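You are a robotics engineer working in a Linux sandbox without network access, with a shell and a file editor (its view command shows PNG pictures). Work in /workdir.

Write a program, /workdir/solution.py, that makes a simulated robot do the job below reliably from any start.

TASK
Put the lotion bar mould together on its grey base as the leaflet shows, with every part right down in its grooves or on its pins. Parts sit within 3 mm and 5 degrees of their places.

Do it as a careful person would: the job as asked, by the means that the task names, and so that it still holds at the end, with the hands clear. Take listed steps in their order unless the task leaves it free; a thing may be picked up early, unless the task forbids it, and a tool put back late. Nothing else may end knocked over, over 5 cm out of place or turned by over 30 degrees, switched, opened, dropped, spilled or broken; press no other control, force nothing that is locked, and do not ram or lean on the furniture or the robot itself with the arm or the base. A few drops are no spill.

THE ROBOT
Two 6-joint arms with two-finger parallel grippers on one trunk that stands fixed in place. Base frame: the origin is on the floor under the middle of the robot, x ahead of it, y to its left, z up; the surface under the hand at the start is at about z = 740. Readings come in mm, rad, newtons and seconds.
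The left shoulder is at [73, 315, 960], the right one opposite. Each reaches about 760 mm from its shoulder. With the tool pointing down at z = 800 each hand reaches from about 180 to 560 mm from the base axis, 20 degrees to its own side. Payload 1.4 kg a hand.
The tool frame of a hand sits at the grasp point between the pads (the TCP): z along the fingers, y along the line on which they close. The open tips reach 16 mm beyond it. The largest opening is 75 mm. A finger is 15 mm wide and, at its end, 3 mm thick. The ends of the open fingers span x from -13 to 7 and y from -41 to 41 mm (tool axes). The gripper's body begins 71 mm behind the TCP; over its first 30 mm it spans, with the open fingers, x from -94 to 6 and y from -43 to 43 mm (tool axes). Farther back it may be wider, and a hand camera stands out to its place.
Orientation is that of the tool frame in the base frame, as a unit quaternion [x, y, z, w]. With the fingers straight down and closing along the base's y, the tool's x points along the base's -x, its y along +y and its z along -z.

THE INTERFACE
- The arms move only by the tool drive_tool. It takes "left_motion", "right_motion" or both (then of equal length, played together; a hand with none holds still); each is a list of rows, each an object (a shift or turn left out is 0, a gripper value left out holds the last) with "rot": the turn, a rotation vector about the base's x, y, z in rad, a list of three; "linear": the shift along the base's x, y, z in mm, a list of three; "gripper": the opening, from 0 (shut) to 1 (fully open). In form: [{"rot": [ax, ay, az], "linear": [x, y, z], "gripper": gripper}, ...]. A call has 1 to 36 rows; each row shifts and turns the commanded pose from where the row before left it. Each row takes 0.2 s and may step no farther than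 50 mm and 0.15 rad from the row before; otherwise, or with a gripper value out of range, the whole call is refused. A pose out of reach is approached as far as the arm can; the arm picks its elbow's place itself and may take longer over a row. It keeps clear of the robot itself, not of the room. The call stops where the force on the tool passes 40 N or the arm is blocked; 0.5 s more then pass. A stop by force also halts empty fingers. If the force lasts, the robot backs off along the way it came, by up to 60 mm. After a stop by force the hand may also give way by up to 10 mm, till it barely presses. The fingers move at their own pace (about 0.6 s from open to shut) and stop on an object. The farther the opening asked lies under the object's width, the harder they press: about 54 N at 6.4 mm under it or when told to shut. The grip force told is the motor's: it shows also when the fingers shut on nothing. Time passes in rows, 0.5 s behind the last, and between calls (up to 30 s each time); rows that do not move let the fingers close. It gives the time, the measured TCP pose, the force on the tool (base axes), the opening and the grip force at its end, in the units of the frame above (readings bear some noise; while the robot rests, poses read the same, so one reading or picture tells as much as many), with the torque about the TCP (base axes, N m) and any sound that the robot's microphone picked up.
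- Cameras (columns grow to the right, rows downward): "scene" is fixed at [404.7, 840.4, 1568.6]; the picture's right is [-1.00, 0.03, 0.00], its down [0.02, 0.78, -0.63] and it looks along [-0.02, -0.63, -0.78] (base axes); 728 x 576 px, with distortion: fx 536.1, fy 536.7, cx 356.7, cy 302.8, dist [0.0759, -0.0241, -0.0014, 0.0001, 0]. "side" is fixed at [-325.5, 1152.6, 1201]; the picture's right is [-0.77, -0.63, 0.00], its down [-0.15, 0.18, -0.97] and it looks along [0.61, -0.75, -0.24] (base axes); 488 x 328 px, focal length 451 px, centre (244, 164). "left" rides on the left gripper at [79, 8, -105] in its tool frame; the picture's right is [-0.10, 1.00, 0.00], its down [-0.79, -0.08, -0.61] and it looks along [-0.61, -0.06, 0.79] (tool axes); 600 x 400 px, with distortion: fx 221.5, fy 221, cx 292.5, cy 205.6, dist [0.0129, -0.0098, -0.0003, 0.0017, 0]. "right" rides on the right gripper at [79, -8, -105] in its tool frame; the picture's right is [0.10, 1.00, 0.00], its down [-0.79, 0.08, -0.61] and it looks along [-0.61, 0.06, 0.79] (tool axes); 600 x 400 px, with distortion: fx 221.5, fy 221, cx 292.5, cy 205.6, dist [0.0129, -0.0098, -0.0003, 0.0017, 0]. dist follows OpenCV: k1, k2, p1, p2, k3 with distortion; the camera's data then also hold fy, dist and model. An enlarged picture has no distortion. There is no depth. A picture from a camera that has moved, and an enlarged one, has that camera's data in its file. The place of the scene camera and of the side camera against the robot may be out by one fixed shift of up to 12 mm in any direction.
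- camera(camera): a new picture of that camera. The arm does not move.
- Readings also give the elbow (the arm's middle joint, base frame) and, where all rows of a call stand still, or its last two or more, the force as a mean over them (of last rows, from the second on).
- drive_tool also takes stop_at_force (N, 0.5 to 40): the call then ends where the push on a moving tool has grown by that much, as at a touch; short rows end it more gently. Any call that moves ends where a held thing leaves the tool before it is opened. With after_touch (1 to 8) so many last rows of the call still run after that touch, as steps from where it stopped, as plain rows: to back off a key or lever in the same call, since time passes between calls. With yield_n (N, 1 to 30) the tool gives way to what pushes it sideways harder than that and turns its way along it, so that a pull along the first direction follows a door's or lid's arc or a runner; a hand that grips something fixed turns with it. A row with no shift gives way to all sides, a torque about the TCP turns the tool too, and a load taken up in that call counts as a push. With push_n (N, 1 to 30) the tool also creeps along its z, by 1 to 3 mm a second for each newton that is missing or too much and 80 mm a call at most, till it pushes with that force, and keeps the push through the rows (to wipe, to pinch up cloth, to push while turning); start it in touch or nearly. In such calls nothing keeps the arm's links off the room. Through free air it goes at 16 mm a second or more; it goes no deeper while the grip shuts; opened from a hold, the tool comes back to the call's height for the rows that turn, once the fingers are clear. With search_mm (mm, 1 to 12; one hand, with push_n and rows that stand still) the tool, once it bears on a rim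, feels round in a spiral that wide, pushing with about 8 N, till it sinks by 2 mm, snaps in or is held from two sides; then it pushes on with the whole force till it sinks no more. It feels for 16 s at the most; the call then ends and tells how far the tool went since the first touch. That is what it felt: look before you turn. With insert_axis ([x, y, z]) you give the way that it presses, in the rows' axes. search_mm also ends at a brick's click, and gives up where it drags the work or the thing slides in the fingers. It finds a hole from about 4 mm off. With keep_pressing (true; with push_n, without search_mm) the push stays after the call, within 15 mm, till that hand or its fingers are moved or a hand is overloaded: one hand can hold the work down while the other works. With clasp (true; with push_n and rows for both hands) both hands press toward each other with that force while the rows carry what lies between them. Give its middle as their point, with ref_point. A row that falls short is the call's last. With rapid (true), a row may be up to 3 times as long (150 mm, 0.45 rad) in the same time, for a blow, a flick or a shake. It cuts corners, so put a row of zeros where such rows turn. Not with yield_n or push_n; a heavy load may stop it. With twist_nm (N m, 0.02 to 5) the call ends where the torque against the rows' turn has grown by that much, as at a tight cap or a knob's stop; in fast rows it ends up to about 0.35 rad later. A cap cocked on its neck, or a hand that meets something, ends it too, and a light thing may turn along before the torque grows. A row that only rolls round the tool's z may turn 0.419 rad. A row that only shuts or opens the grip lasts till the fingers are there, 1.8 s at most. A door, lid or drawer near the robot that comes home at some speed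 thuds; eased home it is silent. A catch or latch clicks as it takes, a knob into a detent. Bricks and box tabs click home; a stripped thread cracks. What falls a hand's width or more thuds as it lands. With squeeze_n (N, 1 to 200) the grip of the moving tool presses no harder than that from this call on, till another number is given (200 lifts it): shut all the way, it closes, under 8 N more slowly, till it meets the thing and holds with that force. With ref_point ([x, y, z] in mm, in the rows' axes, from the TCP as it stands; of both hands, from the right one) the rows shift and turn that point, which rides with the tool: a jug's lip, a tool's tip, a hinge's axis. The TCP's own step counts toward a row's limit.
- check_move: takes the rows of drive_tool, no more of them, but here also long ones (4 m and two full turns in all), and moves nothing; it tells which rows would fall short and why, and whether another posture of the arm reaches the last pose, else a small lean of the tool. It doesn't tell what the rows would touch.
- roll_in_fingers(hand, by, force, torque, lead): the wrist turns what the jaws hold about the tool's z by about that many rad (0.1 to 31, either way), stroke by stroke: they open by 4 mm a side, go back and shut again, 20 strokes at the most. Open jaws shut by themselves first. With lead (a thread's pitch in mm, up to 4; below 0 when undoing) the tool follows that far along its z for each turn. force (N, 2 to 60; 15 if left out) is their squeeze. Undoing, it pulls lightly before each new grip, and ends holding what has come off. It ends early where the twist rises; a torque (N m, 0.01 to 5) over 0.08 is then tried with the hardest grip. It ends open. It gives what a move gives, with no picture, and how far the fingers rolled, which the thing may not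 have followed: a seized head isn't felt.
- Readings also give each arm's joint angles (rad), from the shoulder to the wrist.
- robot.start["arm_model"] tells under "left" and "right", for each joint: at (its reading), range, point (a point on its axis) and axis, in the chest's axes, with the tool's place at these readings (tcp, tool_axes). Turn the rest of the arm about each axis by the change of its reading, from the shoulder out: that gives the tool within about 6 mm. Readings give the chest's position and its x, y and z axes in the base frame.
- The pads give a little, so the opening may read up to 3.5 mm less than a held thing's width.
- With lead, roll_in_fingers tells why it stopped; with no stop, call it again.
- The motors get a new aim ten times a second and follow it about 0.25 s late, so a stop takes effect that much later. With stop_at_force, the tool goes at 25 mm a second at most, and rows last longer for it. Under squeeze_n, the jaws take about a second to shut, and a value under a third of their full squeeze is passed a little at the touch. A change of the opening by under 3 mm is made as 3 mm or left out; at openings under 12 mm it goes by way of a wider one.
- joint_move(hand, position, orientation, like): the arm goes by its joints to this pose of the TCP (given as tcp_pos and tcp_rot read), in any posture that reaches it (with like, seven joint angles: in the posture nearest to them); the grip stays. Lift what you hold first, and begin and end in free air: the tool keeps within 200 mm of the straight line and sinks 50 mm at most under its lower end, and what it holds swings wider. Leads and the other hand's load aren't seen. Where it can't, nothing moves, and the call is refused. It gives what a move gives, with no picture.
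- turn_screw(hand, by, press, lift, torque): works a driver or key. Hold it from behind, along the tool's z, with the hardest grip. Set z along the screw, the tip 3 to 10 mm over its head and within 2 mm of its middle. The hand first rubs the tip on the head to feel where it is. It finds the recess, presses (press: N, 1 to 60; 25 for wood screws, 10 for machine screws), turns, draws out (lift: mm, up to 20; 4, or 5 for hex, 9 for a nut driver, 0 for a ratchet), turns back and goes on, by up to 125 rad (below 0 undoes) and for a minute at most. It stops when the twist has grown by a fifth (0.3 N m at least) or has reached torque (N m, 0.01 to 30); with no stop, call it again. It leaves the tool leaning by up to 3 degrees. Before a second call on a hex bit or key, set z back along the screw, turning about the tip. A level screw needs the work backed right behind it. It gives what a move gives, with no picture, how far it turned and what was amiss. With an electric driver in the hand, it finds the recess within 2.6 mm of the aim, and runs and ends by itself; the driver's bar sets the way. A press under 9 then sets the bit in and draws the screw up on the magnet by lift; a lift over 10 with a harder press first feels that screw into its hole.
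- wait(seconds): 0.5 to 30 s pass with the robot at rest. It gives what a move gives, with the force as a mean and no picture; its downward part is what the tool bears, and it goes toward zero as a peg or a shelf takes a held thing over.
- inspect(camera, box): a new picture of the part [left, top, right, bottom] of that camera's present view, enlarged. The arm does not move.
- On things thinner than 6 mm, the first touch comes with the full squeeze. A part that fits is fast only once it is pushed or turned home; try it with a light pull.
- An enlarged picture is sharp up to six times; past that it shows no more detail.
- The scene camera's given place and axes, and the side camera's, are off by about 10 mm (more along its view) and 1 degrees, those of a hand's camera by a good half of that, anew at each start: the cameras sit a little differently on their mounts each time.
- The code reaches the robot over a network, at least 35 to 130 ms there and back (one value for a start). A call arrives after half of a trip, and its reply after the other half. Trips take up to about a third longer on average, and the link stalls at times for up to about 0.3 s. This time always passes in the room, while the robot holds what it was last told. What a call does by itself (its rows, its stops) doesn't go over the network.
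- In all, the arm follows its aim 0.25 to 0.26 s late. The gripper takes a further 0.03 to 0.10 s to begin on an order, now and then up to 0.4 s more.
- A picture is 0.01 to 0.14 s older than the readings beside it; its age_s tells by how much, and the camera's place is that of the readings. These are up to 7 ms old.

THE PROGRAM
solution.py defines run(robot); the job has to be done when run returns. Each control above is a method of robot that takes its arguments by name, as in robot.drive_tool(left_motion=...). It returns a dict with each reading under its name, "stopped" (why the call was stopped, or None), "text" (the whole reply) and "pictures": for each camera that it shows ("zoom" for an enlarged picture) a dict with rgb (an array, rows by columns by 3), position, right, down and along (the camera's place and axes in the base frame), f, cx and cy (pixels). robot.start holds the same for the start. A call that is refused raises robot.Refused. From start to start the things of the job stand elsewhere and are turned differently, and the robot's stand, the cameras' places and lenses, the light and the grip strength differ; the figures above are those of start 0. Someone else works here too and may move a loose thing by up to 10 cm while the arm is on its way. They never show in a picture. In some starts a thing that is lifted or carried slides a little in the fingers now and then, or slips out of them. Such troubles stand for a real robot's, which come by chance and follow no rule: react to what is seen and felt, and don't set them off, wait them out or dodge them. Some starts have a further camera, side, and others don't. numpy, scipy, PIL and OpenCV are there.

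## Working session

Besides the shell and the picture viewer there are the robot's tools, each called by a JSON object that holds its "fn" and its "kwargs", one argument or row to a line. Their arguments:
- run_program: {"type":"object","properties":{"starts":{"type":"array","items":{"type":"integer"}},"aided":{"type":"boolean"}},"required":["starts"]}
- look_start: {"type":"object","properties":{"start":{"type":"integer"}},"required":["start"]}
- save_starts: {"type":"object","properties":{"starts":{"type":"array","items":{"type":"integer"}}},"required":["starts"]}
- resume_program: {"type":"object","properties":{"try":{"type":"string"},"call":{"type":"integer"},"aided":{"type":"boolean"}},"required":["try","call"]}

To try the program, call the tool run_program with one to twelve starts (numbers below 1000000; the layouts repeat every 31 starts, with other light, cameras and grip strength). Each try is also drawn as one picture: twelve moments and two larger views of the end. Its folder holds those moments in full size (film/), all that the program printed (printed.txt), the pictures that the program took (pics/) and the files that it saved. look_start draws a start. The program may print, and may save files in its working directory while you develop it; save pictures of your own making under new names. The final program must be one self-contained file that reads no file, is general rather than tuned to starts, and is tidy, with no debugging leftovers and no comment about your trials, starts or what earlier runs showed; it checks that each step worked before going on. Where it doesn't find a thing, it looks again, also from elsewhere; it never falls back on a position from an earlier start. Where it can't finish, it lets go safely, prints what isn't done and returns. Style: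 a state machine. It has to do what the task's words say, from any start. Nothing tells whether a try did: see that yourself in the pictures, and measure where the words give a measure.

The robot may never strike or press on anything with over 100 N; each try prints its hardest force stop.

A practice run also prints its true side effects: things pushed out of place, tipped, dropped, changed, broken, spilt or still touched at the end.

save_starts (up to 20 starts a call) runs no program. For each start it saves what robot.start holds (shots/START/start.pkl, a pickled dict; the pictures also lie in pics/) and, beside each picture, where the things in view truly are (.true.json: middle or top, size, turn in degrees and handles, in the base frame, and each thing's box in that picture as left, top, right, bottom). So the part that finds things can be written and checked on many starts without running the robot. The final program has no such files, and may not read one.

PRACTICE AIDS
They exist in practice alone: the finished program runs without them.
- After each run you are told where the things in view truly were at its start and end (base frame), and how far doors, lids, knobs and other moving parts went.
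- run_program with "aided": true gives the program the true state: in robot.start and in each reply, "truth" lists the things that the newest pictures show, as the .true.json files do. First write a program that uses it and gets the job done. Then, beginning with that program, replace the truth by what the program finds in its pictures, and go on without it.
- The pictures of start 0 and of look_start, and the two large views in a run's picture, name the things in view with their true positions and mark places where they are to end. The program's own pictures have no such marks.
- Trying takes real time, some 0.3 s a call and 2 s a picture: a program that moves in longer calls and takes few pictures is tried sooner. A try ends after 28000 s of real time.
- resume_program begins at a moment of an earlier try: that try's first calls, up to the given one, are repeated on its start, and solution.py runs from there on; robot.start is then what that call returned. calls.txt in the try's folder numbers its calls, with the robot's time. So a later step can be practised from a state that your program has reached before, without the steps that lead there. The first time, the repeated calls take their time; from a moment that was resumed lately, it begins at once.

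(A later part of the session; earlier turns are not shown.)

```bash
cd /workdir && cat src/f_scene.py
```

```text
# ------------------------------------------------------------------ searching a picture for a shape

class EdgeField:
    """The directions of those edges in a view that known things do not explain, blurred more and less."""

    def __init__(self, view, known=None, scale=1.1):
        self.view = view
        across, down = (cv2.Sobel(view.image, cv2.CV_32F, *order) / 8 for order in ((1, 0), (0, 1)))
        cosine, sine = (across ** 2 - down ** 2).sum(2), 2 * (across * down).sum(2)
        power = np.hypot(cosine, sine)
        edges = cv2.Canny(view.image.astype(np.uint8), 10, 20, L2gradient=True) * (view.covered == 0)
        for pixel, normal in zip(known.pixels, known.normals) if known else ():
            along = 4 * normal[::-1] * (1, -1)
            cv2.line(edges, (pixel - along).round().astype(int), (pixel + along).round().astype(int), 0, 3)
        grain = cv2.medianBlur((60 * np.sqrt(power).clip(0, 4)).astype(np.uint8), 13) / 60
        clearness = np.clip(np.sqrt(power) / (1.5 + 2.5 * grain) - 0.6, 0, 1)
        doubled = np.dstack([cosine, sine]) * ((edges > 0) * clearness / (power + 1e-3))[..., None]
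        self.levels = []
        for blur in (max(2.0, 2.3 * scale), max(1.0, 0.8 * scale)):
            level = cv2.GaussianBlur(doubled, (0, 0), blur) * 2.4 * blur
            self.levels.append((level / np.maximum(1, np.linalg.norm(level, axis=2))[..., None]).astype(np.float32))

    def agreement(self, points, tangents, level):
        """From -1 to 1, how well the field runs along tangents at points; both are arrays (pose, axis, point)."""
        (x, y, z), (tx, ty, tz) = points.transpose(1, 0, 2), tangents.transpose(1, 0, 2)
        x, y = x / np.maximum(z, 1), y / np.maximum(z, 1)
        columns, rows = (v * np.float32(self.view.focal) + np.float32(c) for v, c in zip((x, y), self.view.centre))
        found = cv2.remap(self.levels[level], columns, rows, cv2.INTER_NEAREST)
        u, v = tx - x * tz, ty - y * tz
        return (found[..., 0] * (v * v - u * u) - found[..., 1] * 2 * u * v) / (u * u + v * v + 0.05)


class Template:
    """Tells how well some edge fields show a shape at many poses, given in the views' frame of reference."""

    MARKS = 110

    def __init__(self, shape, fields):
        self.shape, self.fields = shape, fields
        spans = shape.edges[:, 1] - shape.edges[:, 0]
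        weights = np.linalg.norm(spans, axis=1) ** 0.75
        marks = (np.arange(self.MARKS) + 0.5) * weights.sum() / self.MARKS
        edge = np.searchsorted(np.cumsum(weights), marks)
        self.tangents = spans[edge] / np.linalg.norm(spans[edge], axis=1)[:, None]
        self.points = shape.edges[edge, 1] - spans[edge] * ((np.cumsum(weights)[edge] - marks) / weights[edge])[:, None]
        self.on_faces = np.c_[self.points < shape.low + 1, self.points > shape.high - 1].T.astype(np.float32)

    def merit(self, turns, origins, level=0):
        """turns holds one rotation matrix for each origin, or a single one for all."""
        total = np.zeros(len(origins))
        for field in self.fields:
            seen, spots = field.view.to_camera[:3, :3] @ turns, apply(field.view.to_camera, origins)
            near = (abs(field.view.project(spots) - field.view.size / 2) < 0.6 * field.view.size).all(1)
            if near.any():
                seen, spots = seen[near if len(seen) > 1 else [0]].astype(np.float32), spots[near, :, None].astype(np.float32)
                eyes = -(seen * spots).sum(1)
                facing = np.c_[eyes < self.shape.low, eyes > self.shape.high].astype(np.float32) @ self.on_faces > 0
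                points, tangents = (seen @ v.T.astype(np.float32) for v in (self.points, self.tangents))
                agreement = field.agreement(spots + points, tangents, level)
                total[near] += (agreement * facing).sum(1) / np.sqrt(facing.sum(1) + 1)
        return total

    def best_of(self, found, count, apart):
        """The best few distinct poses among pairs of merit and pose."""
        places = []
        for _, place in sorted(found, key=lambda entry: -entry[0]):
            if len(places) < count and all(gap_between(place, other, self.shape.corners) > apart for other in places):
                places.append(place)
        return places

    def scan(self, attitudes, spots, rest_height, count):
        """The best poses among all attitudes at all spots (x, y)."""
        found = []
        for attitude in attitudes:
            origins = np.c_[spots, rest_height(attitude)] + attitude[:3, 3]
            merit = self.merit(attitude[None, :3, :3], origins)
            found += [(merit[k], shift(*origins[k] - attitude[:3, 3]) @ attitude) for k in np.argsort(-merit)[:8]]
        return self.best_of(found, count, 16)

    def refine(self, place, penalty, rng):
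        """Improve a pose by random draws that close in on the best ones. Returns merit and pose."""
        middle, axis = apply(place, self.shape.middle), place[:3, :3] @ self.shape.axis
        covariance = np.diag(spread((3, 3, 5), 0.3 * 1000 / np.linalg.norm(self.shape.high - self.shape.low) + 1.5) ** 2)
        covariance[:3, :3] += 4 ** 2 * np.outer(axis, axis)
        covariance[3:, 3:] += (10 * DEG) ** 2 * np.outer(axis, axis)
        mean = np.zeros(6)
        for level in (0, 0, 0, 1, 1, 1, 1, 1):
            draws = np.r_[[mean], rng.multivariate_normal(mean, covariance, 300)]
            turns = Rotation.from_rotvec(draws[:, 3:]).as_matrix() @ place[:3, :3]
            origins = middle + draws[:, :3] - turns @ self.shape.middle
            merit = self.merit(turns, origins, level) - penalty(turns, origins)
            order = np.argsort(-merit)
            mean, covariance = draws[order[:3]].mean(0), 0.7 * np.cov(draws[order[:24]].T) + 0.3 * covariance
        return merit[order[0]], pose(origins[order[0]], turn_of(turns[order[0]]))


def attitudes_of(shape):
    """Ways in which a part may have come to rest, each with its middle over the origin."""
    if shape is POST:
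        turns = [turned(z=heading) @ turned(y=pitch) for pitch, step, end in ((0, 15, 90), (90, 10, 180), (40, 20, 360))
                 for heading in range(0, end, step)]
    else:
        rolls = range(0, 180, 30 if shape in (TEAL, PINK) else 45)
        turns = [turned(z=heading) @ turned(roll) for roll in rolls for heading in range(0, 180, 5)]
    return [turn @ shift(*-shape.middle) for turn in turns]


def lookalikes(shape):
    """Moves that keep a part's rough outline but not its details."""
    if shape is POST:
        return [shift(z=POST_TOP) @ turned(180)]
    return [shape.upside_down] if shape in (TEAL, PINK) else []


def on_details(shape, points):
    """Which edge points lie on those details: a post's pin, a divider's slots."""
    if shape is POST:
        return points[:, 2] > POST_TOP + 1
    return (abs(abs(points[:, 0]) - GROOVE_AT) < 3) & (shape in (TEAL, PINK))


def same_place(shape, first, second):
    return min(gap_between(first @ relabel, second, shape.corners) for relabel in shape.symmetries) < 7


def grid(xs, ys):
    return np.stack(np.meshgrid(xs, ys), -1).reshape(-1, 2).astype(float)


# ------------------------------------------------------------------ the scene

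def distances_to(shape, place, points):
    """The distances from some points to a solid; those over 15 mm are rough."""
    local = apply(inverse(place), points)
    distances = np.linalg.norm(np.maximum(np.maximum(shape.low - local, local - shape.high), 0), axis=1)
    near = distances < 15
    outside = np.maximum(np.maximum(shape.boxes[:, 0] - local[near, None], local[near, None] - shape.boxes[:, 1]), 0)
    distances[near] = np.minimum(15, np.linalg.norm(outside, axis=2).min(1))
    return distances


def sway(shape):
    """By how many degrees a part turns about its axes in its seat."""
    return np.array((0.7, 0.7, 1.2) if shape is POST else (0.7, 0.05, 0.2))


class Scene:
    """The board, the base and the fourteen parts, as the hand cameras have seen them."""

    LEAFLET = Shape("leaflet", [], [box((200 + 0.25 * z, 450), (-230, 200), (z - 20, z + 30)) for z in range(0, 300, 50)])

    def __init__(self, belief, arms):
        self.belief, self.arms = belief, arms
        self.board = Body(belief, BOARD, None, shift(500, 0, TABLE_HEIGHT + BOARD_HEIGHT),
                          spread((300, 300, 4), (0.1, 0.1, 30)))
        self.base = Body(belief, BASE, self.board, np.eye(4), spread((1, 1, 0.05), (0.02, 0.02, 0.5)))
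        self.parts = [Body(belief, shape, self.board, place, spread((0.7, 0.7, 0.2), (0.3, 0.1, 0.5)))
                      for shape, place in STOWED]
        self.camera, self.views, self.latest = None, [], None
        self.in_doubt = False

    def bodies(self):
        return [self.base, self.board] + [part for part in self.parts if not part.lost]

    def other(self, arm):
        return self.arms[arm is self.arms[0]]

    def on_board(self, place):
        return inverse(self.board.pose()) @ place

    def photograph(self, camera, focus=None):
        """Take a whole picture, and an enlarged one around the focus if there is one."""
        self.camera, self.views = camera, [camera.picture()]
        if focus is not None:
            self.views.append(camera.picture(camera.region_around(focus)))
        pieces = [(arm, apply(inverse(camera.pose()), piece)) for arm in self.arms for piece in arm.pieces(camera)]
        for view in self.views:
            view.cover([piece for arm, piece in pieces if arm is camera.parent or piece[:, 2].min() > 20])

    def mould(self):
        return [self.base] + [part for part in self.parts if part.seat is not None and not part.lost]

    def locked_in(self, part):
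        """Whether a seated part has one of a later step against it, and so cannot have left."""
        order = list(dict(STEPS))
        return part.seat is not None and any(
            distances_to(part.shape, part.seat, apply(other.seat, np.r_[other.shape.corners, other.shape.core])).min() < 7
            for other in self.mould()[1:] if order.index(other.shape) > order.index(part.shape))

    def fit(self):
        """Fit the scene to the latest pictures; tells whether they bear it out."""
        bodies = self.bodies()
        loose = [body for body in bodies if body.parent is not None and (body.deviations() > spread(1.5, 1.5)).any()]
        anchors = [body for body in bodies if body not in loose and body.parent not in loose + self.arms]
        self.latest = Fit(self.belief, self.camera, self.views, bodies, [part for part in self.parts if part.lost])
        self.latest.run(anchors)
        shown, match = agreement(self.mould())
        return (shown < 120 or match > 0.22) and any(
            shown > 30 and match > least for (shown, match), least in ((agreement(anchors), 0.42), (agreement(bodies), 0.55)))

    def unsettle(self, amount):
        """Allow that a hand's camera looks another way than was believed, or that things have moved."""
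        if self.camera.parent:
            self.belief.loosen(self.camera.parent.columns[6:], np.full(6, amount * DEG))
        else:
            self.board.loosen((5 * amount, 5 * amount, 0), (0, 0, 0.6 * amount))
        if amount > 0.5:
            self.base.loosen((4 * amount, 4 * amount, 0), (0, 0, 1.5 * amount))

    def look(self, camera, focus=None):
        """Take pictures and update all that they show."""
        self.photograph(camera, focus)
        for body in [self.base] + self.parts:
            body.loosen((0.05, 0.05, 0.01), (0.01, 0.01, 0.03))
        held = camera.parent and camera.parent.held
        if held:
            held.loosen((0.06, 0.03, 0.06), (0.05, 0.1, 0.05))
        before = self.belief.save()
        for amount in (0, 0.5, 1.0, 2.0):
            self.unsettle(amount)
            start = self.belief.save()
            if self.fit():
                break
            self.belief.restore(before)
        else:
            raise Trouble("the pictures do not match the kit")
        self.recapture(start)
        if held:
            self.follow(held)
        self.in_doubt |= any(part.shown > 80 and part.match < 0.2 for part in self.bodies()[2:])

    def recapture(self, start):
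        """Fit anew from a start, with more freedom for the parts that match badly; keep that if it is clearly better."""
        strays = [part for part in self.bodies()[2:] if part.parent not in self.arms and part.in_view() and part.match < 0.5]
        best, to_beat = self.belief.save(), max(0.45, agreement(strays)[1] + 0.15)
        for mm in (1.6, 2.0, 3.0) if strays else ():
            self.belief.restore(start)
            self.unsettle(0.1 * mm)
            for part in strays:
                if part.seat is None:
                    part.loosen(mm, mm)
                else:
                    part.rattle(part.seat, (mm, mm, 0.4), 2 * sway(part.shape), memory=0)
            if self.fit() and agreement(strays)[1] > to_beat:
                best, to_beat = self.belief.save(), agreement(strays)[1]
            if to_beat > 0.7:
                break
        self.belief.restore(best)

    def follow(self, part):
        """Take it that a held part has swung between the pads, or else slid, if the pictures then fit better."""
        start, place = self.belief.save(), part.local
        best, to_beat = start, part.match + 0.08
        guesses = [(0.5, 0, 0)] + [(3.3, slide, 0) for slide in (0, 5, 10)]
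        guesses += [(3.3, 4, sign * swing) for swing in (9, 19, 31) for sign in (1, -1)]
        for count, (play, slide, swing) in enumerate(guesses if part.in_view() else ()):
            part.local = PAD @ shift(z=slide) @ turned(y=swing) @ inverse(PAD) @ place
            part.loosen((play, 0.2, play), (0.4, 4.5, 0.4), inverse(part.local) @ PAD)
            moved = self.fit() and gap_between(place, part.local, part.shape.corners) > 1.5
            if moved and part.in_view() and part.match > to_beat:
                best, to_beat = self.belief.save(), part.match + 0.04
            self.belief.restore(start)
            if to_beat > (0.64 if count else 0.9):
                break
        self.belief.restore(best)

    def jostle(self):
        """Allow for the play of the mould when something has touched it."""
        self.base.loosen((0.25, 0.25, 0.02), (0.02, 0.02, 0.1))
        for part in self.parts:
            if part.seat is not None:
                part.rattle(part.seat, (0.5, 0.5, 0.08), sway(part.shape))

    def calibrate(self, arm):
        """Find how the camera sits on the hand from its picture of the open fingers."""
        fingers = Body(self.belief, finger_outline(arm.width), arm, np.eye(4), spread(0.05, 0.03))
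        view, before = arm.camera.picture(np.tile(arm.camera.frame_size, 2) * (0.2, 0.3, 0.8, 0.9)), self.belief.save()
        Fit(self.belief, arm.camera, [view], [fingers]).run([fingers])
        if fingers.match < 0.75:
            self.belief.restore(before)
        return fingers.match >= 0.75

    def placed(self, view, reference):
        """A copy of one of the latest views that has a body for its frame of reference."""
        view = copy.copy(view)
        view.to_camera = inverse(self.camera.pose()) @ reference.pose()
        return view

    def locate_base(self, reach, turn):
        """Search the latest whole picture for the base, within so many mm and degrees of its believed place."""
        base, before = self.base, self.belief.save()
        template = Template(BASE, [EdgeField(self.placed(self.views[0], base))])
        spots = grid(*[np.arange(-reach, reach + 1, 5)] * 2)
        places = template.scan([turned(z=a) for a in range(-turn, turn + 1, 4)], spots, lambda _: np.zeros(len(spots)), 4)
        for place in places:
            self.belief.observe(base.against(self.camera), np.r_[place[:3, 3], turn_of(place)], spread(8, 3))
            if self.fit() and agreement(self.mould())[1] > 0.42 and not self.board.refuted():
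                return True
            self.belief.restore(before)
        return False

    def clearances(self, points, without=()):
        """The distances from some points to the nearest of the table, the leaflet and the things on the board."""
        board = self.board.pose()
        gaps = [apply(inverse(board), points)[:, 2] + BOARD_HEIGHT, distances_to(self.LEAFLET, board, points)]
        return np.min(gaps + [distances_to(body.shape, body.pose(), points) for body in self.bodies()
                              if body not in without and body.parent not in self.arms], 0)

    def clearance(self, points, without=()):
        return self.clearances(points, without).min()

    def area(self, spot, half_x, half_y):
        """The corners of a patch of the board, up to the height of the parts."""
        return apply(self.board.pose() @ shift(*spot), list(itertools.product((-half_x, half_x), (-half_y, half_y), (0, 50))))


SURVEY_SPOTS = ((0, 220), (0, 420), (0, -280), (-60, 0))

# place: on the board; match: the share of its edges that is seen; parallax: between the views of it, in degrees
Guess = namedtuple("Guess", "score place match parallax")


class Finder:
    """Searches for lost parts in views that were taken from several sides while nothing moved."""

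    def __init__(self, scene):
        self.scene, self.views = scene, []

    def keep_view(self):
        """Keep the latest picture, leaving out the leaflet and whatever lies before the table."""
        view = self.scene.placed(self.scene.views[-1], self.scene.board)
        for corners in (box((215, 330), (-230, 200), (-BOARD_HEIGHT, 150)), box((-400, -195), 700, (-10, -BOARD_HEIGHT))):
            points = apply(view.to_camera, np.concatenate([np.linspace(*edge, 30) for edge in np.array(box_edges(corners))]))
            if (points[:, 2] > 40).any():
                view.covered = view.covered.copy()
                cv2.fillConvexPoly(view.covered, cv2.convexHull(view.project(points[points[:, 2] > 40]).astype(np.int32)), 1)
        self.views.append(view)
        del self.views[len(SURVEY_SPOTS):-3]

    def _height_map(self):
        """The height above the board of whatever is uppermost, as a function of points."""
        scene = self.scene
        corner, heights = np.array([-500, -750]), np.full((750, 500), -BOARD_HEIGHT, np.float32)
        solids = [apply(scene.on_board(body.pose()), list(itertools.product(*solid.T))) for body in scene.bodies()
                  if body.parent not in scene.arms for solid in body.shape.boxes]
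        for solid in sorted(solids, key=lambda points: points[:, 2].max()):
            outline = cv2.convexHull(((solid[:, :2] - corner) / 2).round().astype(np.int32))
            cv2.fillConvexPoly(heights, outline, solid[:, 2].max())

        def height_at(points):
            columns, rows = np.moveaxis(np.clip((points[..., :2] - corner) / 2 + 0.5, 0, (499, 749)).astype(int), -1, 0)
            return heights[rows, columns]
        return height_at

    def _template(self, shape, spot):
        scene, fields = self.scene, []
        shapes, places = zip(*((body.shape, scene.on_board(body.pose())) for body in scene.bodies()))
        for view in self.views:
            scale = view.focal / np.linalg.norm(apply(view.to_camera, (*spot, 0)))
            fields.append(EdgeField(view, Samples(view, shapes, places, len(shapes)), scale))
        return Template(shape, fields)

    def _candidates(self, template, spots, attitudes):
        shape, height_at, rng = template.shape, self._height_map(), np.random.default_rng(0)
        hull = np.concatenate([np.linspace(*edge, 14) for edge in np.array(box_edges((shape.low, shape.high)))
                               if (edge[1] - edge[0]) @ shape.axis])

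        def rest_height(attitude):
            middles = apply(attitude, shape.middle + np.outer((-0.3, 0, 0.3), shape.high * shape.axis))
            return np.median([height_at(spots + middle[:2]) for middle in middles], 0) - apply(attitude, shape.corners)[:, 2].min()

        def unsupported(turns, origins):
            points = origins[:, None] + hull @ turns.transpose(0, 2, 1)
            gaps = points[..., 2] - height_at(points)
            return 0.2 * np.maximum(gaps.min(1) - 1.5, 0) + 0.6 * np.clip(-gaps - 1, 0, 6).mean(1)

        seeds = template.scan(attitudes, spots, rest_height, 30)
        return template.best_of([template.refine(seed, unsupported, rng) for seed in seeds], 8, 4)

    def _has_wrong_colour(self, part):
        """The two kinds of divider differ in little but their colour."""
        colours = [np.zeros((1, 3))]
        for view in self.views:
            points = apply(view.to_camera @ part.local, part.shape.core)
            if view.shows(points).any():
                colours.append(view.colours(view.project(points[view.shows(points)])[None])[0])
        redness = np.median(np.concatenate(colours) @ (1, -1, 0))
        return (part.shape is TEAL and redness > 20) or (part.shape is PINK and redness < -10)

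    def _trial(self, part, place):
        """Fit a part from a first guess, without keeping the result."""
        scene, shape = self.scene, part.shape
        before, others = scene.belief.save(), scene.bodies()
        part.put(scene.board, place, 1.5, 1.5 + 2.5 * shape.axis)
        fit = Fit(scene.belief, scene.board, self.views, [part], others)
        fit.run([])
        details = fit.gather("weights") * on_details(shape, fit.gather("points"))
        score = (part.match - 0.4) * np.sqrt(part.shown) + details @ (fit.borne_out - 0.4) / np.sqrt(details.sum() + 1)
        rays = np.array([inverse(samples.view.to_camera)[:3, 3] - part.local[:3, 3]
                         for samples in fit.samples if samples.weights.sum() > 25]).reshape(-1, 3)
        rays /= np.linalg.norm(rays, axis=1)[:, None]
        guess = Guess(score, part.local, part.match, np.arccos((rays @ rays.T).min(initial=1.0).clip(-1, 1)) / DEG)
        if (scene.clearances(apply(part.pose(), shape.core)) <= 0).mean() > 0.2 or self._has_wrong_colour(part):
            guess = guess._replace(score=0.0, match=0.0)
        scene.belief.restore(before)
        return guess

    def best_guess(self, part, spot, reach, attitudes):
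        """The likeliest place of a part: where it was, in a seat, or in some attitude within reach of a spot."""
        scene, spots = self.scene, grid(np.arange(-200, 215, 4.5), np.arange(-560, 600, 4.5))
        spots = spots[np.linalg.norm(spots - spot, axis=1) < reach]
        expected = [scene.on_board(part.pose())] + [scene.base.local @ seat for seat in dict(STEPS)[part.shape]]
        guesses = [self._trial(part, place) for place in expected]
        guesses = [guess._replace(score=guess.score * (1.5 if same_place(part.shape, guess.place, place) else 1))
                   for guess, place in zip(guesses, expected)]
        guesses += [self._trial(part, place) for place in self._candidates(self._template(part.shape, spot), spots, attitudes)]
        guesses.sort(key=lambda guess: -guess.score)
        guesses += [self._trial(part, guess.place @ move) for guess in guesses[:3] for move in lookalikes(part.shape)]
        return max(guesses, key=lambda guess: guess.score)

    def adopt(self, part, guess):
        part.put(self.scene.board, guess.place, 1.4, 1.4 + 2 * part.shape.axis)
        part.lost, part.seat = False, None
```

```bash
cd /workdir && cat src/g_plan.py src/e_arm.py
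```

```text
# ------------------------------------------------------------------ grasps

# For fitting each shape: the height of the fingertips on it, and where along it they may take hold.
GRIP_HEIGHT = {POST: 33.0, WALL: 22.0, TEAL: 25.0, PINK: 27.0, BAR: -4.0}
GRIP_SPOTS = {POST: (-2.0,), WALL: (-14, -40, -58, 2), TEAL: (-14, -40, -58, 2), PINK: (-3, 3),
              BAR: (-14, -32, 2)}
LEANS = (12, 18, 24, 29, 5, -3, -12)

# local: the tool in the part's frame; width: of the part between the fingers; depth: how far they reach down it
Grasp = namedtuple("Grasp", "cost local width depth kind")


def tool_at_tip(tip, lean):
    """The tool with its fingertips at a frame, leaning by so many degrees to point along its x."""
    return tip @ turned(y=180 - lean) @ shift(-1.8, 0, -FINGERTIP)


def tip_of(tool):
    return apply(tool, (1.8, 0, FINGERTIP))


def retreat(tool):
    """The steepest way up that keeps a part between the fingers."""
    way = np.array([0, 0, 1.0]) - tool[2, 1] * tool[:3, 1]
    return way / np.linalg.norm(way)


def stands(shape, place):
    return max((place @ relabel)[2, 2] for relabel in shape.symmetries) > np.cos(9 * DEG)


@functools.cache
def fitting_grasps(shape):
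    """Grasps from above, across the thickness, with the camera over one end."""
    grasps = []
    for (index, relabel), spot, lean in itertools.product(enumerate(shape.symmetries), GRIP_SPOTS[shape], LEANS):
        grasps.append(Grasp(0.1 * abs(spot - GRIP_SPOTS[shape][0]) + 0.012 * (lean - LEANS[0]) ** 2,
                            relabel @ tool_at_tip(shift(spot, 0, GRIP_HEIGHT[shape]), lean),
                            2 * shape.high[1], shape.high[2] - GRIP_HEIGHT[shape], (index, lean > 15)))
    return sorted(grasps, key=lambda grasp: grasp.cost)


def rescue_grasps(shape, place):
    """Grasps across any two long faces of a part."""
    size, up, grasps = shape.high - shape.low, place[2, :3], []
    middle, spots = ((0, 0, POST_TOP / 2), (0, -10, 10, -18, 18)) if shape is POST else (shape.middle, range(-72, 73, 12))
    for across, top in itertools.permutations(np.flatnonzero(shape.axis == 0)):
        if abs(up[across]) > 0.92:
            continue
        full = min(size[top] - 0.6, 22)
        depths = (full + 4, full) if full < 10 else (full, 0.7 * full, 6.0)
        for sense, spot, depth, lean in itertools.product((1, -1), spots, depths, (0, 10, 20, 29, 38, -10, -20, -28)):
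            x, z = sense * shape.axis, np.copysign(1, up[top]) * np.eye(3)[top]
            frame = pose(middle, turn_of(np.c_[x, np.cross(z, x), z]))
            tip = shift(spot, 0, size[top] / 2 - depth + PAD_HALF * abs(np.sin(lean * DEG)))
            cost = 12 + 0.03 * abs(spot) + 0.004 * (lean - 5) ** 2 + 30 / depth + 8 * up[across] ** 2
            kind = (across, sense, np.sign(lean - 5) * (1 + (lean > 25)) if shape is POST else int(spot / 40))
            grasps.append(Grasp(cost, frame @ tool_at_tip(tip, lean), size[across], depth, kind))
    return sorted(grasps, key=lambda grasp: grasp.cost)


def askew(shape, grasp, tilt):
    """The tool of a grasp, rolled about the part's length: shutting the fingers rolls the part after it."""
    pivot = shift(*apply(grasp.local, (0, 0, FINGERTIP - grasp.depth / 2)))
    return pivot @ turned(*tilt * shape.axis) @ inverse(pivot) @ grasp.local


@functools.cache
def gripper_points(side, width):
    """Points all over the fingers, the gripper's underside and the camera."""
    points = [(79, 8 * side, -105) + 15 * np.array(list(itertools.product((-1, 0, 1), repeat=3))),
              np.array(list(itertools.product(range(-94, 9, 10), range(-50, 51, 10), (-54,))))]
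    for z in np.arange(FINGERTIP, -55, -4):
        back, inner, outer = (np.interp(-z, -FINGER[:, 0], column) for column in FINGER.T[1:])
        xs = np.linspace(min(back, -PAD_HALF), PAD_HALF, int((PAD_HALF - back) / 4) + 3)
        points.append([(x, sign * (width / 2 + y), z) for x in xs for y in (inner, outer) for sign in (-1, 1)])
    return np.concatenate(points)


def strain(arm, tools, slack=0.0):
    """A cost that grows as the poses come near the limits of the arm."""
    margin = np.inf
    for tool in tools:
        margin = min(margin, arm.kinematics.margin(arm.kinematics.solve(tool)))
        if margin < 1 - 3 * slack:
            return np.inf
    return max(0.0, 20 - margin) ** 2 / 12


# ------------------------------------------------------------------ planning

# A pick starts a part on its way to a seat. A move is what the hand does next with the part that
# it holds: "fit" it, "set_down" at a rest, or "hand_over" from a pose of the tool to another grasp.
Pick = namedtuple("Pick", "cost part arm grasp approach opening seat", defaults=[None] * 6)
Move = namedtuple("Move", "cost state goal relabel grasp", defaults=[None] * 4)


def cheapest(*options):
    return min(options, key=lambda option: option.cost)


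class Planner:
    """Finds hands and grasps that bring a part to one seat, in reach and clear of all else.

    A thorough planner also takes parts askew, lays them flat, and hands them from hand to hand.
    """

    CARRY_HEIGHT, RUN_UP = 92.0, 70.0
    REST_COST, HAND_OVER_COST = 22.0, 35.0

    def __init__(self, scene, seat, thorough):
        self.scene, self.seat, self.thorough = scene, seat, thorough
        self.known = {}

    def _once(self, method, *arguments):
        key = (method.__name__, *((a.round(3) + 0.0).tobytes() if isinstance(a, np.ndarray) else a for a in arguments))
            self.known[key] = method(*arguments)

    def holding(self, arm, part, tool, opening, least=1.5, slack=0.0):
        """The cost of bringing a tool to a pose at a part, at least so many mm clear of the rest."""
        rise = max(0.0, self.CARRY_HEIGHT + 15 - tip_of(self.scene.on_board(tool))[2])
        cost = strain(arm, (tool, shift(z=rise) @ tool), slack) if tool[2, 2] < -0.3 else np.inf
        if cost == np.inf:
            return cost
        points, way = apply(tool, gripper_points(arm.side, opening)), retreat(tool)
        gap = self.scene.clearance(points, [part])
        if gap < least - slack:
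            return np.inf
        gap = min(gap + 4, self.scene.clearance(np.r_[points + 5 * way, points + 16 * way], [part]))
        return np.inf if gap < least - slack else cost + max(0.0, 6 - gap) ** 2

    def seating(self, arm, part, local, slack=0.0):
        """The move that fits a part, if it is held from above and across its thickness."""
        shape, base = part.shape, self.scene.base.pose()
        for relabel in shape.symmetries:
            hold = inverse(relabel) @ local
            if max(hold[0, 0], hold[2, 2]) < -0.78 and tip_of(hold)[0] < 25:
                if shape is BAR:
                    hold = shift(z=max(0.0, 4 - tip_of(hold)[2])) @ hold
                goals = [self.seat @ turn for turn in shape.symmetries if turn[2, 2] > 0]
                return cheapest(*(Move(self.holding(arm, part, base @ goal @ hold, 2 * shape.high[1] + 8, 1.5, slack),
                                       "fit", goal, relabel) for goal in goals))
        return Move(np.inf)

    def meetings(self, giver):
        """Poses in which a hand can offer a part to the other, with their costs."""
        found = []
        for x, y, tilt, bearing, roll in itertools.product((340, 420), (-70, 70), (45, 30, 60), range(-30, 151, 30),
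                                                           range(0, 360, 30)):
            tip = shift(x, y, self.scene.board.pose()[2, 3] + 150) @ turned(z=-giver.side * bearing)
            tool = tool_at_tip(tip @ turned(y=-tilt) @ turned(z=roll), 0)
            found.append((strain(giver, [tool]), tool))
        return sorted((entry for entry in found if entry[0] < 8), key=lambda entry: entry[0])

    def hand_over(self, giver, part, local, width):
        """The best way to pass a part to a grasp of the other hand that can fit it."""
        taker, best = self.scene.other(giver), Move(np.inf)
        fingers = cKDTree(apply(local, gripper_points(giver.side, width + 14)))
        for grasp in fitting_grasps(part.shape):
            cost = self.HAND_OVER_COST + grasp.cost + self._once(self.seating, taker, part, grasp.local).cost
            way = [grasp.local @ shift(z=-back) for back in (0, 25, self.RUN_UP)]
            points = np.concatenate([apply(tool, gripper_points(taker.side, grasp.width + 18)) for tool in way])
            if cost > best.cost - 3 or fingers.query(points, distance_upper_bound=12)[0].min() < 12:
                continue
            for offer, tool in self._once(self.meetings, giver):
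                place = tool @ inverse(local)
                tools = [place @ way[0], place @ way[2]]
                if cost + offer < best.cost - 1 and tools[0][2, 2] < -0.45 and self.is_high(part.shape, place):
                    total = cost + offer + strain(taker, tools)
                    if total < best.cost and min(giver.gap_to(taker, tool, pose_) for pose_ in tools) > 15:
                        best = Move(total, "hand_over", tool, None, grasp)
        return best

    def is_high(self, shape, place):
        return apply(self.scene.on_board(place), shape.corners)[:, 2].min() > self.CARRY_HEIGHT

    def rests(self, part):
        """Free places where a part can wait for another grasp."""
        scene, shape = self.scene, part.shape
        base, board = scene.base.pose(), scene.board.pose()
        spots = [base @ shift(x, y, BASE_TOP) for x in (-40, 10) for y in (-45, 0, 45)]
        attitudes = [np.eye(4)]
        if self.thorough:
            spots += [board @ shift(x, y) for x in (-100, -20) for y in (-250, -170, 170, 250)]
            attitudes += [turned(90), turned(-90)] * (shape is not BAR)
        places = [base @ shift(x, 0, RIM) @ ACROSS for x in (-48, 0, 48)] if shape is BAR else []
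        for spot, heading, attitude in itertools.product(spots, range(0, 180, 45), attitudes):
            corners = apply(attitude, shape.corners)
            places.append(spot @ turned(z=heading) @ shift(*-corners.mean(0)[:2], -corners[:, 2].min()) @ attitude)
        outline = np.concatenate([np.linspace(*edge, 20) for edge in np.array(box_edges((shape.low, shape.high)))])
        return [place for place in places if scene.clearance(apply(place, outline) + (0, 0, 9), [part]) > 8]

    def grasps(self, part, place):
        """All hands and grasps for a part at a place, the likeliest first."""
        upright = stands(part.shape, place)
        grasps = fitting_grasps(part.shape) * int(upright)
        if self.thorough or not upright or part.shape is BAR:
            grasps = grasps + rescue_grasps(part.shape, place)
        return [(arm, grasp) for grasp in grasps if (place @ grasp.local)[2, 2] < -0.3 for arm in self.scene.arms]

    def take(self, part, place, arm, grasp):
        """The best way to set the open fingers around a part for one grasp."""
        best, upright = Pick(np.inf), stands(part.shape, place)
        tilts = (0, 11, -11, 22, -22) if self.thorough and (part.shape is WALL or not upright) else (0,)
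        for tilt, play in itertools.product(tilts, (14, 8)):
            cost, sine = grasp.cost + 0.5 * (14 - play) + 0.8 * abs(tilt), abs(np.sin(tilt * DEG))
            if cost < best.cost and grasp.width * sine < 0.5 * grasp.depth:
                approach, opening = askew(part.shape, grasp, tilt), grasp.width + 1.2 * sine * grasp.depth + play
                cost += self.holding(arm, part, place @ approach, opening, 1.5 if grasp.depth > 14 else 0.3)
                best = cheapest(best, Pick(cost, part, arm, grasp, approach, opening, self.seat))
        return best

    def variety(self, part, place):
        """The best pick of each kind."""
        picks = {}
        for arm, grasp in self.grasps(part, place):
            known = picks.get((arm, grasp.kind), Pick(np.inf))
            if grasp.cost < known.cost - 2:
                picks[arm, grasp.kind] = cheapest(known, self.take(part, place, arm, grasp))
        return sorted((pick for pick in picks.values() if pick.cost < np.inf), key=lambda pick: pick.cost)

    def direct(self, part, place):
        """The best pick at a place that needs no rest on its way."""
        best = Pick(np.inf)
        for arm, grasp in self.grasps(part, place):
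            onward = self._once(self.seating, arm, part, grasp.local).cost if grasp.cost < best.cost else np.inf
            if grasp.cost + onward < best.cost:
                pick = self.take(part, place, arm, grasp)
                best = cheapest(best, pick._replace(cost=pick.cost + onward))
        for pick in self._once(self.variety, part, place) if self.thorough and best.cost > self.HAND_OVER_COST else []:
            if pick.cost + self.HAND_OVER_COST < best.cost - 5:
                move = self._once(self.hand_over, pick.arm, part, pick.grasp.local, pick.grasp.width)
                best = cheapest(best, pick._replace(cost=pick.cost + move.cost))
        return best

    def landings(self, arm, part, local, width, slack=0.0):
        """The moves that bring a held part to a rest, each with that rest."""
        to_base = inverse(self.scene.base.pose())
        for place, relabel in itertools.product(self._once(self.rests, part), part.shape.symmetries):
            cost = self.REST_COST + self.holding(arm, part, place @ relabel @ local, width + 8, 0.2, slack)
            yield Move(cost, "set_down", to_base @ place @ relabel), place

    def resting(self, arm, part, local, width, bound, slack=0.0):
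        """The best move to a rest from which the part can be fitted, if it costs less than a bound."""
        options, best = [], Move(np.inf)
        for move, place in self.landings(arm, part, local, width, slack):
            flat = not stands(part.shape, place)
            if flat or part.shape not in (TEAL, PINK):
                options.append((move.cost + self.HAND_OVER_COST * flat, move, place))
        for least, move, place in sorted(options, key=lambda option: option[0]):
            if least >= min(bound, best.cost - 8):
                break
            best = cheapest(best, move._replace(cost=move.cost + self._once(self.direct, part, place).cost))
        return best

    def anywhere(self, arm, part, local, width):
        """The easiest move to a rest, whatever may come after."""
        return cheapest(Move(np.inf), *(move for move, _ in self.landings(arm, part, local, width, 1.0)))

    def pick(self, parts):
        """The best start for bringing one of the parts to the seat."""
        best = cheapest(*(self.direct(part, part.pose()) for part in parts))
        if best.cost > self.REST_COST:
            picks = [pick for part in parts for pick in self._once(self.variety, part, part.pose())]
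            for pick in sorted(picks, key=lambda pick: pick.cost):
                if pick.cost + self.REST_COST < best.cost - 8:
                    move = self.resting(pick.arm, pick.part, pick.grasp.local, pick.grasp.width, best.cost - pick.cost)
                    best = cheapest(best, pick._replace(cost=pick.cost + move.cost))
        return best

    def onward(self, arm, part, local, width):
        """The best next move for a part as it has come to lie in the fingers."""
        best = self.seating(arm, part, local, 1.0)
        if best.cost > self.REST_COST + 25:
            if self.thorough:
                best = cheapest(best, self.hand_over(arm, part, local, width))
            best = cheapest(best, self.resting(arm, part, local, width, best.cost, 1.0))
        return best


# ------------------------------------------------------------------ cameras and arms

def camera_pose(picture):
    return pose(picture["position"], turn_of(np.c_[picture["right"], picture["down"], picture["along"]]))


class Camera(Frame):
    """A camera on an arm or, without one, fixed in the room."""

    def __init__(self, belief, robot, name, arm=None):
        picture = robot.start["pictures"][name]
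        self.mount = camera_pose(picture) if arm is None else inverse(arm.reading) @ camera_pose(picture)
        super().__init__(belief, arm, self.mount, spread(13, 1.0) if arm is None else spread(6, 0.35))
        self.robot, self.name = robot, name
        self.lens = picture["f"], np.array([picture["cx"], picture["cy"]])
        self.frame_size = np.array(picture["rgb"].shape[1::-1])

    def picture(self, region=None):
        region = [0, 0, *self.frame_size] if region is None else region
        picture = self.robot.inspect(camera=self.name, box=[float(v) for v in region])["pictures"]["zoom"]
        if self.parent:
            self.parent.reading = camera_pose(picture) @ inverse(self.mount)
        return View(picture)

    def region_around(self, points):
        """The part of the camera's frame that shows these points of the world."""
        pixels = to_pixels(apply(inverse(self.pose()), points), *self.lens)
        low, high = np.clip([pixels.min(0) - 15, pixels.max(0) + 15], 0, self.frame_size)
        half = self.frame_size / 2 * np.clip(((high - low) / self.frame_size).max(), 0.3, 0.6)
        middle = np.clip((low + high) / 2, half, self.frame_size - half)
        return np.r_[middle - half, middle + half]


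def eased(count):
    share = np.arange(1, count + 1) / count
    return share ** 2 * (3 - 2 * share)


def line(start, goal, pace):
    """Poses along a straight way, on average pace mm apart; a degree counts as 4 mm."""
    length = max(np.linalg.norm(goal[:3, 3] - start[:3, 3]), 4 * angle_of(inverse(start) @ goal) / DEG)
    return [blend(start, goal, share) for share in eased(int(length / pace) + 2)]


class Arm(Frame):
    """One arm. Its pose is the tool's true one: the reading, corrected by the errors of the joints.

    Of the twelve errors (local), six last and six change with every move. The joints stick,
    so each is aimed past its goal by its dead band, and by what it has lately fallen short.
    """

    LASTING, PASSING = np.full(6, 1.3 * DEG), np.array([0.13, 0.12, 0.12, 0.12, 0.12, 0.1]) * DEG
    DEAD_BAND = np.array([0.13, 0.37, 0.12, 0.19, 0.19, 0.13]) * DEG

    def __init__(self, belief, robot, name):
        super().__init__(belief, None, np.zeros(12), np.r_[self.LASTING, self.PASSING])
        start = robot.start
        self.robot, self.name = robot, name
        self.side = 1 if name == "left" else -1
        chest = pose(start["chest position"], turn_of(np.array(start["chest axes"]).T))
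        self.kinematics = Kinematics(start["arm_model"][name], chest)
        self.joints, self.reading = self.kinematics.home, self.kinematics.tool
        self.aimed, self.shortfall = self.reading, np.zeros(6)
        self.width = self.opening = start[name + "_width"]
        self.camera = Camera(belief, robot, name, self)
        self.held, self.grasp = None, None

    def true_joints(self):
        return self.joints + self.local[:6] + self.local[6:]

    def pose(self):
        return self.kinematics.forward(self.true_joints())[0] @ inverse(
            self.kinematics.forward(self.joints)[0]) @ self.reading

    def jacobian(self):
        result = np.zeros((6, len(self.belief.covariance)))
        result[:, self.columns] = np.tile(self.kinematics.forward(self.true_joints())[1], 2)
        return result

    def correct(self, step):
        self.local = self.local + step

    def links(self, joints):
        """The arm behind the gripper's underside, as rods: both ends and a radius."""
        tool = self.kinematics.forward(joints)[0]
        points = [*self.kinematics.skeleton(joints), apply(tool, (-45, 0, -100))]
        return [(a, b, 45) for a, b in zip(points, points[1:])] + [(points[-1], apply(tool, self.camera.mount[:3, 3]), 25)]

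    def pieces(self, camera):
        """Convex pieces, as corner points in the world, that cover what a camera may see of the arm."""
        tool, cube = self.pose(), np.array(list(itertools.product((-1, 1), repeat=3)))
        rods = [] if camera is self.camera else self.links(self.true_joints())
        return ([apply(tool, piece) for piece in gripper_pieces(self.width)]
                + [np.r_[a + radius * cube, b + radius * cube] for a, b, radius in rods])

    def gap_to(self, other, tool, other_tool):
        """The room between the links of both arms with their tools at these poses."""
        (points, radii), (other_points, other_radii) = (
            (np.concatenate([np.linspace(a, b, 8) for a, b, _ in rods]), np.repeat([rod[2] for rod in rods], 8))
            for rods in (self.links(self.solve(tool)), other.links(other.solve(other_tool))))
        return (np.linalg.norm(points[:, None] - other_points, axis=2) - radii[:, None] - other_radii).min()

    def solve(self, tool):
        joints = self.kinematics.solve(tool)
        if self.kinematics.margin(joints) < -4:
            raise Trouble(f"the {self.name} hand cannot reach there")
        return joints

    def rows_along(self, path, opening=None):
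        """Rows that take the true joint angles through those of the path, one row for each."""
        here = self.kinematics.solve(self.pose())
        here = self.true_joints() if here is None else here
        low, high = self.kinematics.limits.T + np.array([[0.01], [-0.01]])
        low[2] = self.kinematics.straight + 0.15
        rows, before, lead = [], here, np.zeros(6)
        for joints in path:
            if abs(joints - before).max() > 1e-9:
                lead = self.DEAD_BAND * np.clip((joints - before) / (0.06 * DEG), -1, 1)
            self.goal = self.joints + joints - here
            aim = self.kinematics.forward(np.clip(self.goal + self.shortfall + lead, low, high))[0]
            step, turn = aim[:3, 3] - self.aimed[:3, 3], turn_of(aim @ inverse(self.aimed))
            pieces = int(max(np.linalg.norm(step) / 49, np.linalg.norm(turn) / 0.148)) + 1
            rows += [{"linear": list(step / pieces), "rot": list(turn / pieces)}] * pieces
            self.aimed, before = aim, joints
        if opening is not None:
            self.opening = opening
            rows[0] = {**rows[0], "gripper": opening / FULL_OPENING}
        return rows

    def straight_path(self, goals, pace):
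        stops = [self.pose()] + list(goals)
        return [self.solve(tool) for start, goal in zip(stops, stops[1:]) for tool in line(start, goal, pace)]

    def raised(self, tool, floor):
        """The pose, lifted as far as it takes to have the fingertips and their load above a floor."""
        points = [(0, y, FINGERTIP) for y in (-40, 40)]
        if self.held:
            points = np.r_[points, apply(self.held.local, self.held.shape.corners)]
        return shift(z=max(0.0, floor - apply(tool, points)[:, 2].min())) @ tool

    def high_path(self, goal, floor):
        """A way that rises to the floor, keeps above it, and ends at the goal or straight over it."""
        up, over = self.raised(self.pose(), floor), self.raised(goal, floor)
        first, last = self.solve(up), self.solve(over)
        count = max(np.linalg.norm(over[:3, 3] - up[:3, 3]) / 28, abs(last - first).max() / 0.085)
        path = self.straight_path([up], 14) if up[2, 3] > self.pose()[2, 3] + 3 else []
        for share in eased(int(count) + 3):
            joints = first + share * (last - first)
            higher = self.kinematics.solve(self.raised(self.kinematics.forward(joints)[0], floor))
            path.append(joints if higher is None else higher)
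        return path

    def glide(self, *goals, pace=5.0, free=True):
        drive({self: self.rows_along(self.straight_path(goals, pace))}, free)

    def grip(self, opening, **options):
        """Move the fingers alone."""
        self.opening = opening
        reply = self.robot.drive_tool(**{self.name + "_motion": [{"gripper": opening / FULL_OPENING}]}, **options)
        self.note(reply)

    def feels(self, width):
        """Whether the fingers have stopped on something of this width."""
        return max(0.45 * width, width - 4.5) < self.width < width + 2

    def note(self, reply):
        """Take in the readings after a move."""
        joints = np.array(reply[self.name + "_joint angles"])[Kinematics.JOINTS]
        travel = abs(joints - self.joints).max()
        self.joints, self.width = joints, reply[self.name + "_width"]
        *vector, scalar = reply[self.name + "_tcp_rot"]
        sine = np.linalg.norm(vector)
        self.reading = pose(reply[self.name + "_tcp_pos"], np.array(vector) / sine * 2 * np.arctan2(sine, scalar))
        self.belief.loosen(self.columns[:6], np.full(6, 0.15 * DEG * travel))
        self.local = np.r_[self.local[:6] + 0.3 * self.local[6:], np.zeros(6)]
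        self.belief.reset(self.columns[6:], self.PASSING)
        return travel


def drive(rows_by_arm, free=True):
    """Play rows on one arm or both. Only a move through free air tells what the joints fall short by."""
    robot = next(iter(rows_by_arm)).robot
    length = max(map(len, rows_by_arm.values()))
    for first in range(0, length, 36):
        reply = robot.drive_tool(**{arm.name + "_motion": (rows + [{"linear": [0, 0, 0]}] * length)[:length][first:first + 36]
                                    for arm, rows in rows_by_arm.items()})
        if reply["stopped"]:
            break
    for arm in rows_by_arm:
        travel = arm.note(reply)
        if reply["stopped"]:
            arm.aimed = arm.reading
        elif free:
            arm.shortfall += np.clip(0.25 + travel, 0, 0.75) * (arm.goal - arm.joints)
    if reply["stopped"]:
        raise Trouble(f"the move was stopped: {reply['stopped']}")
```

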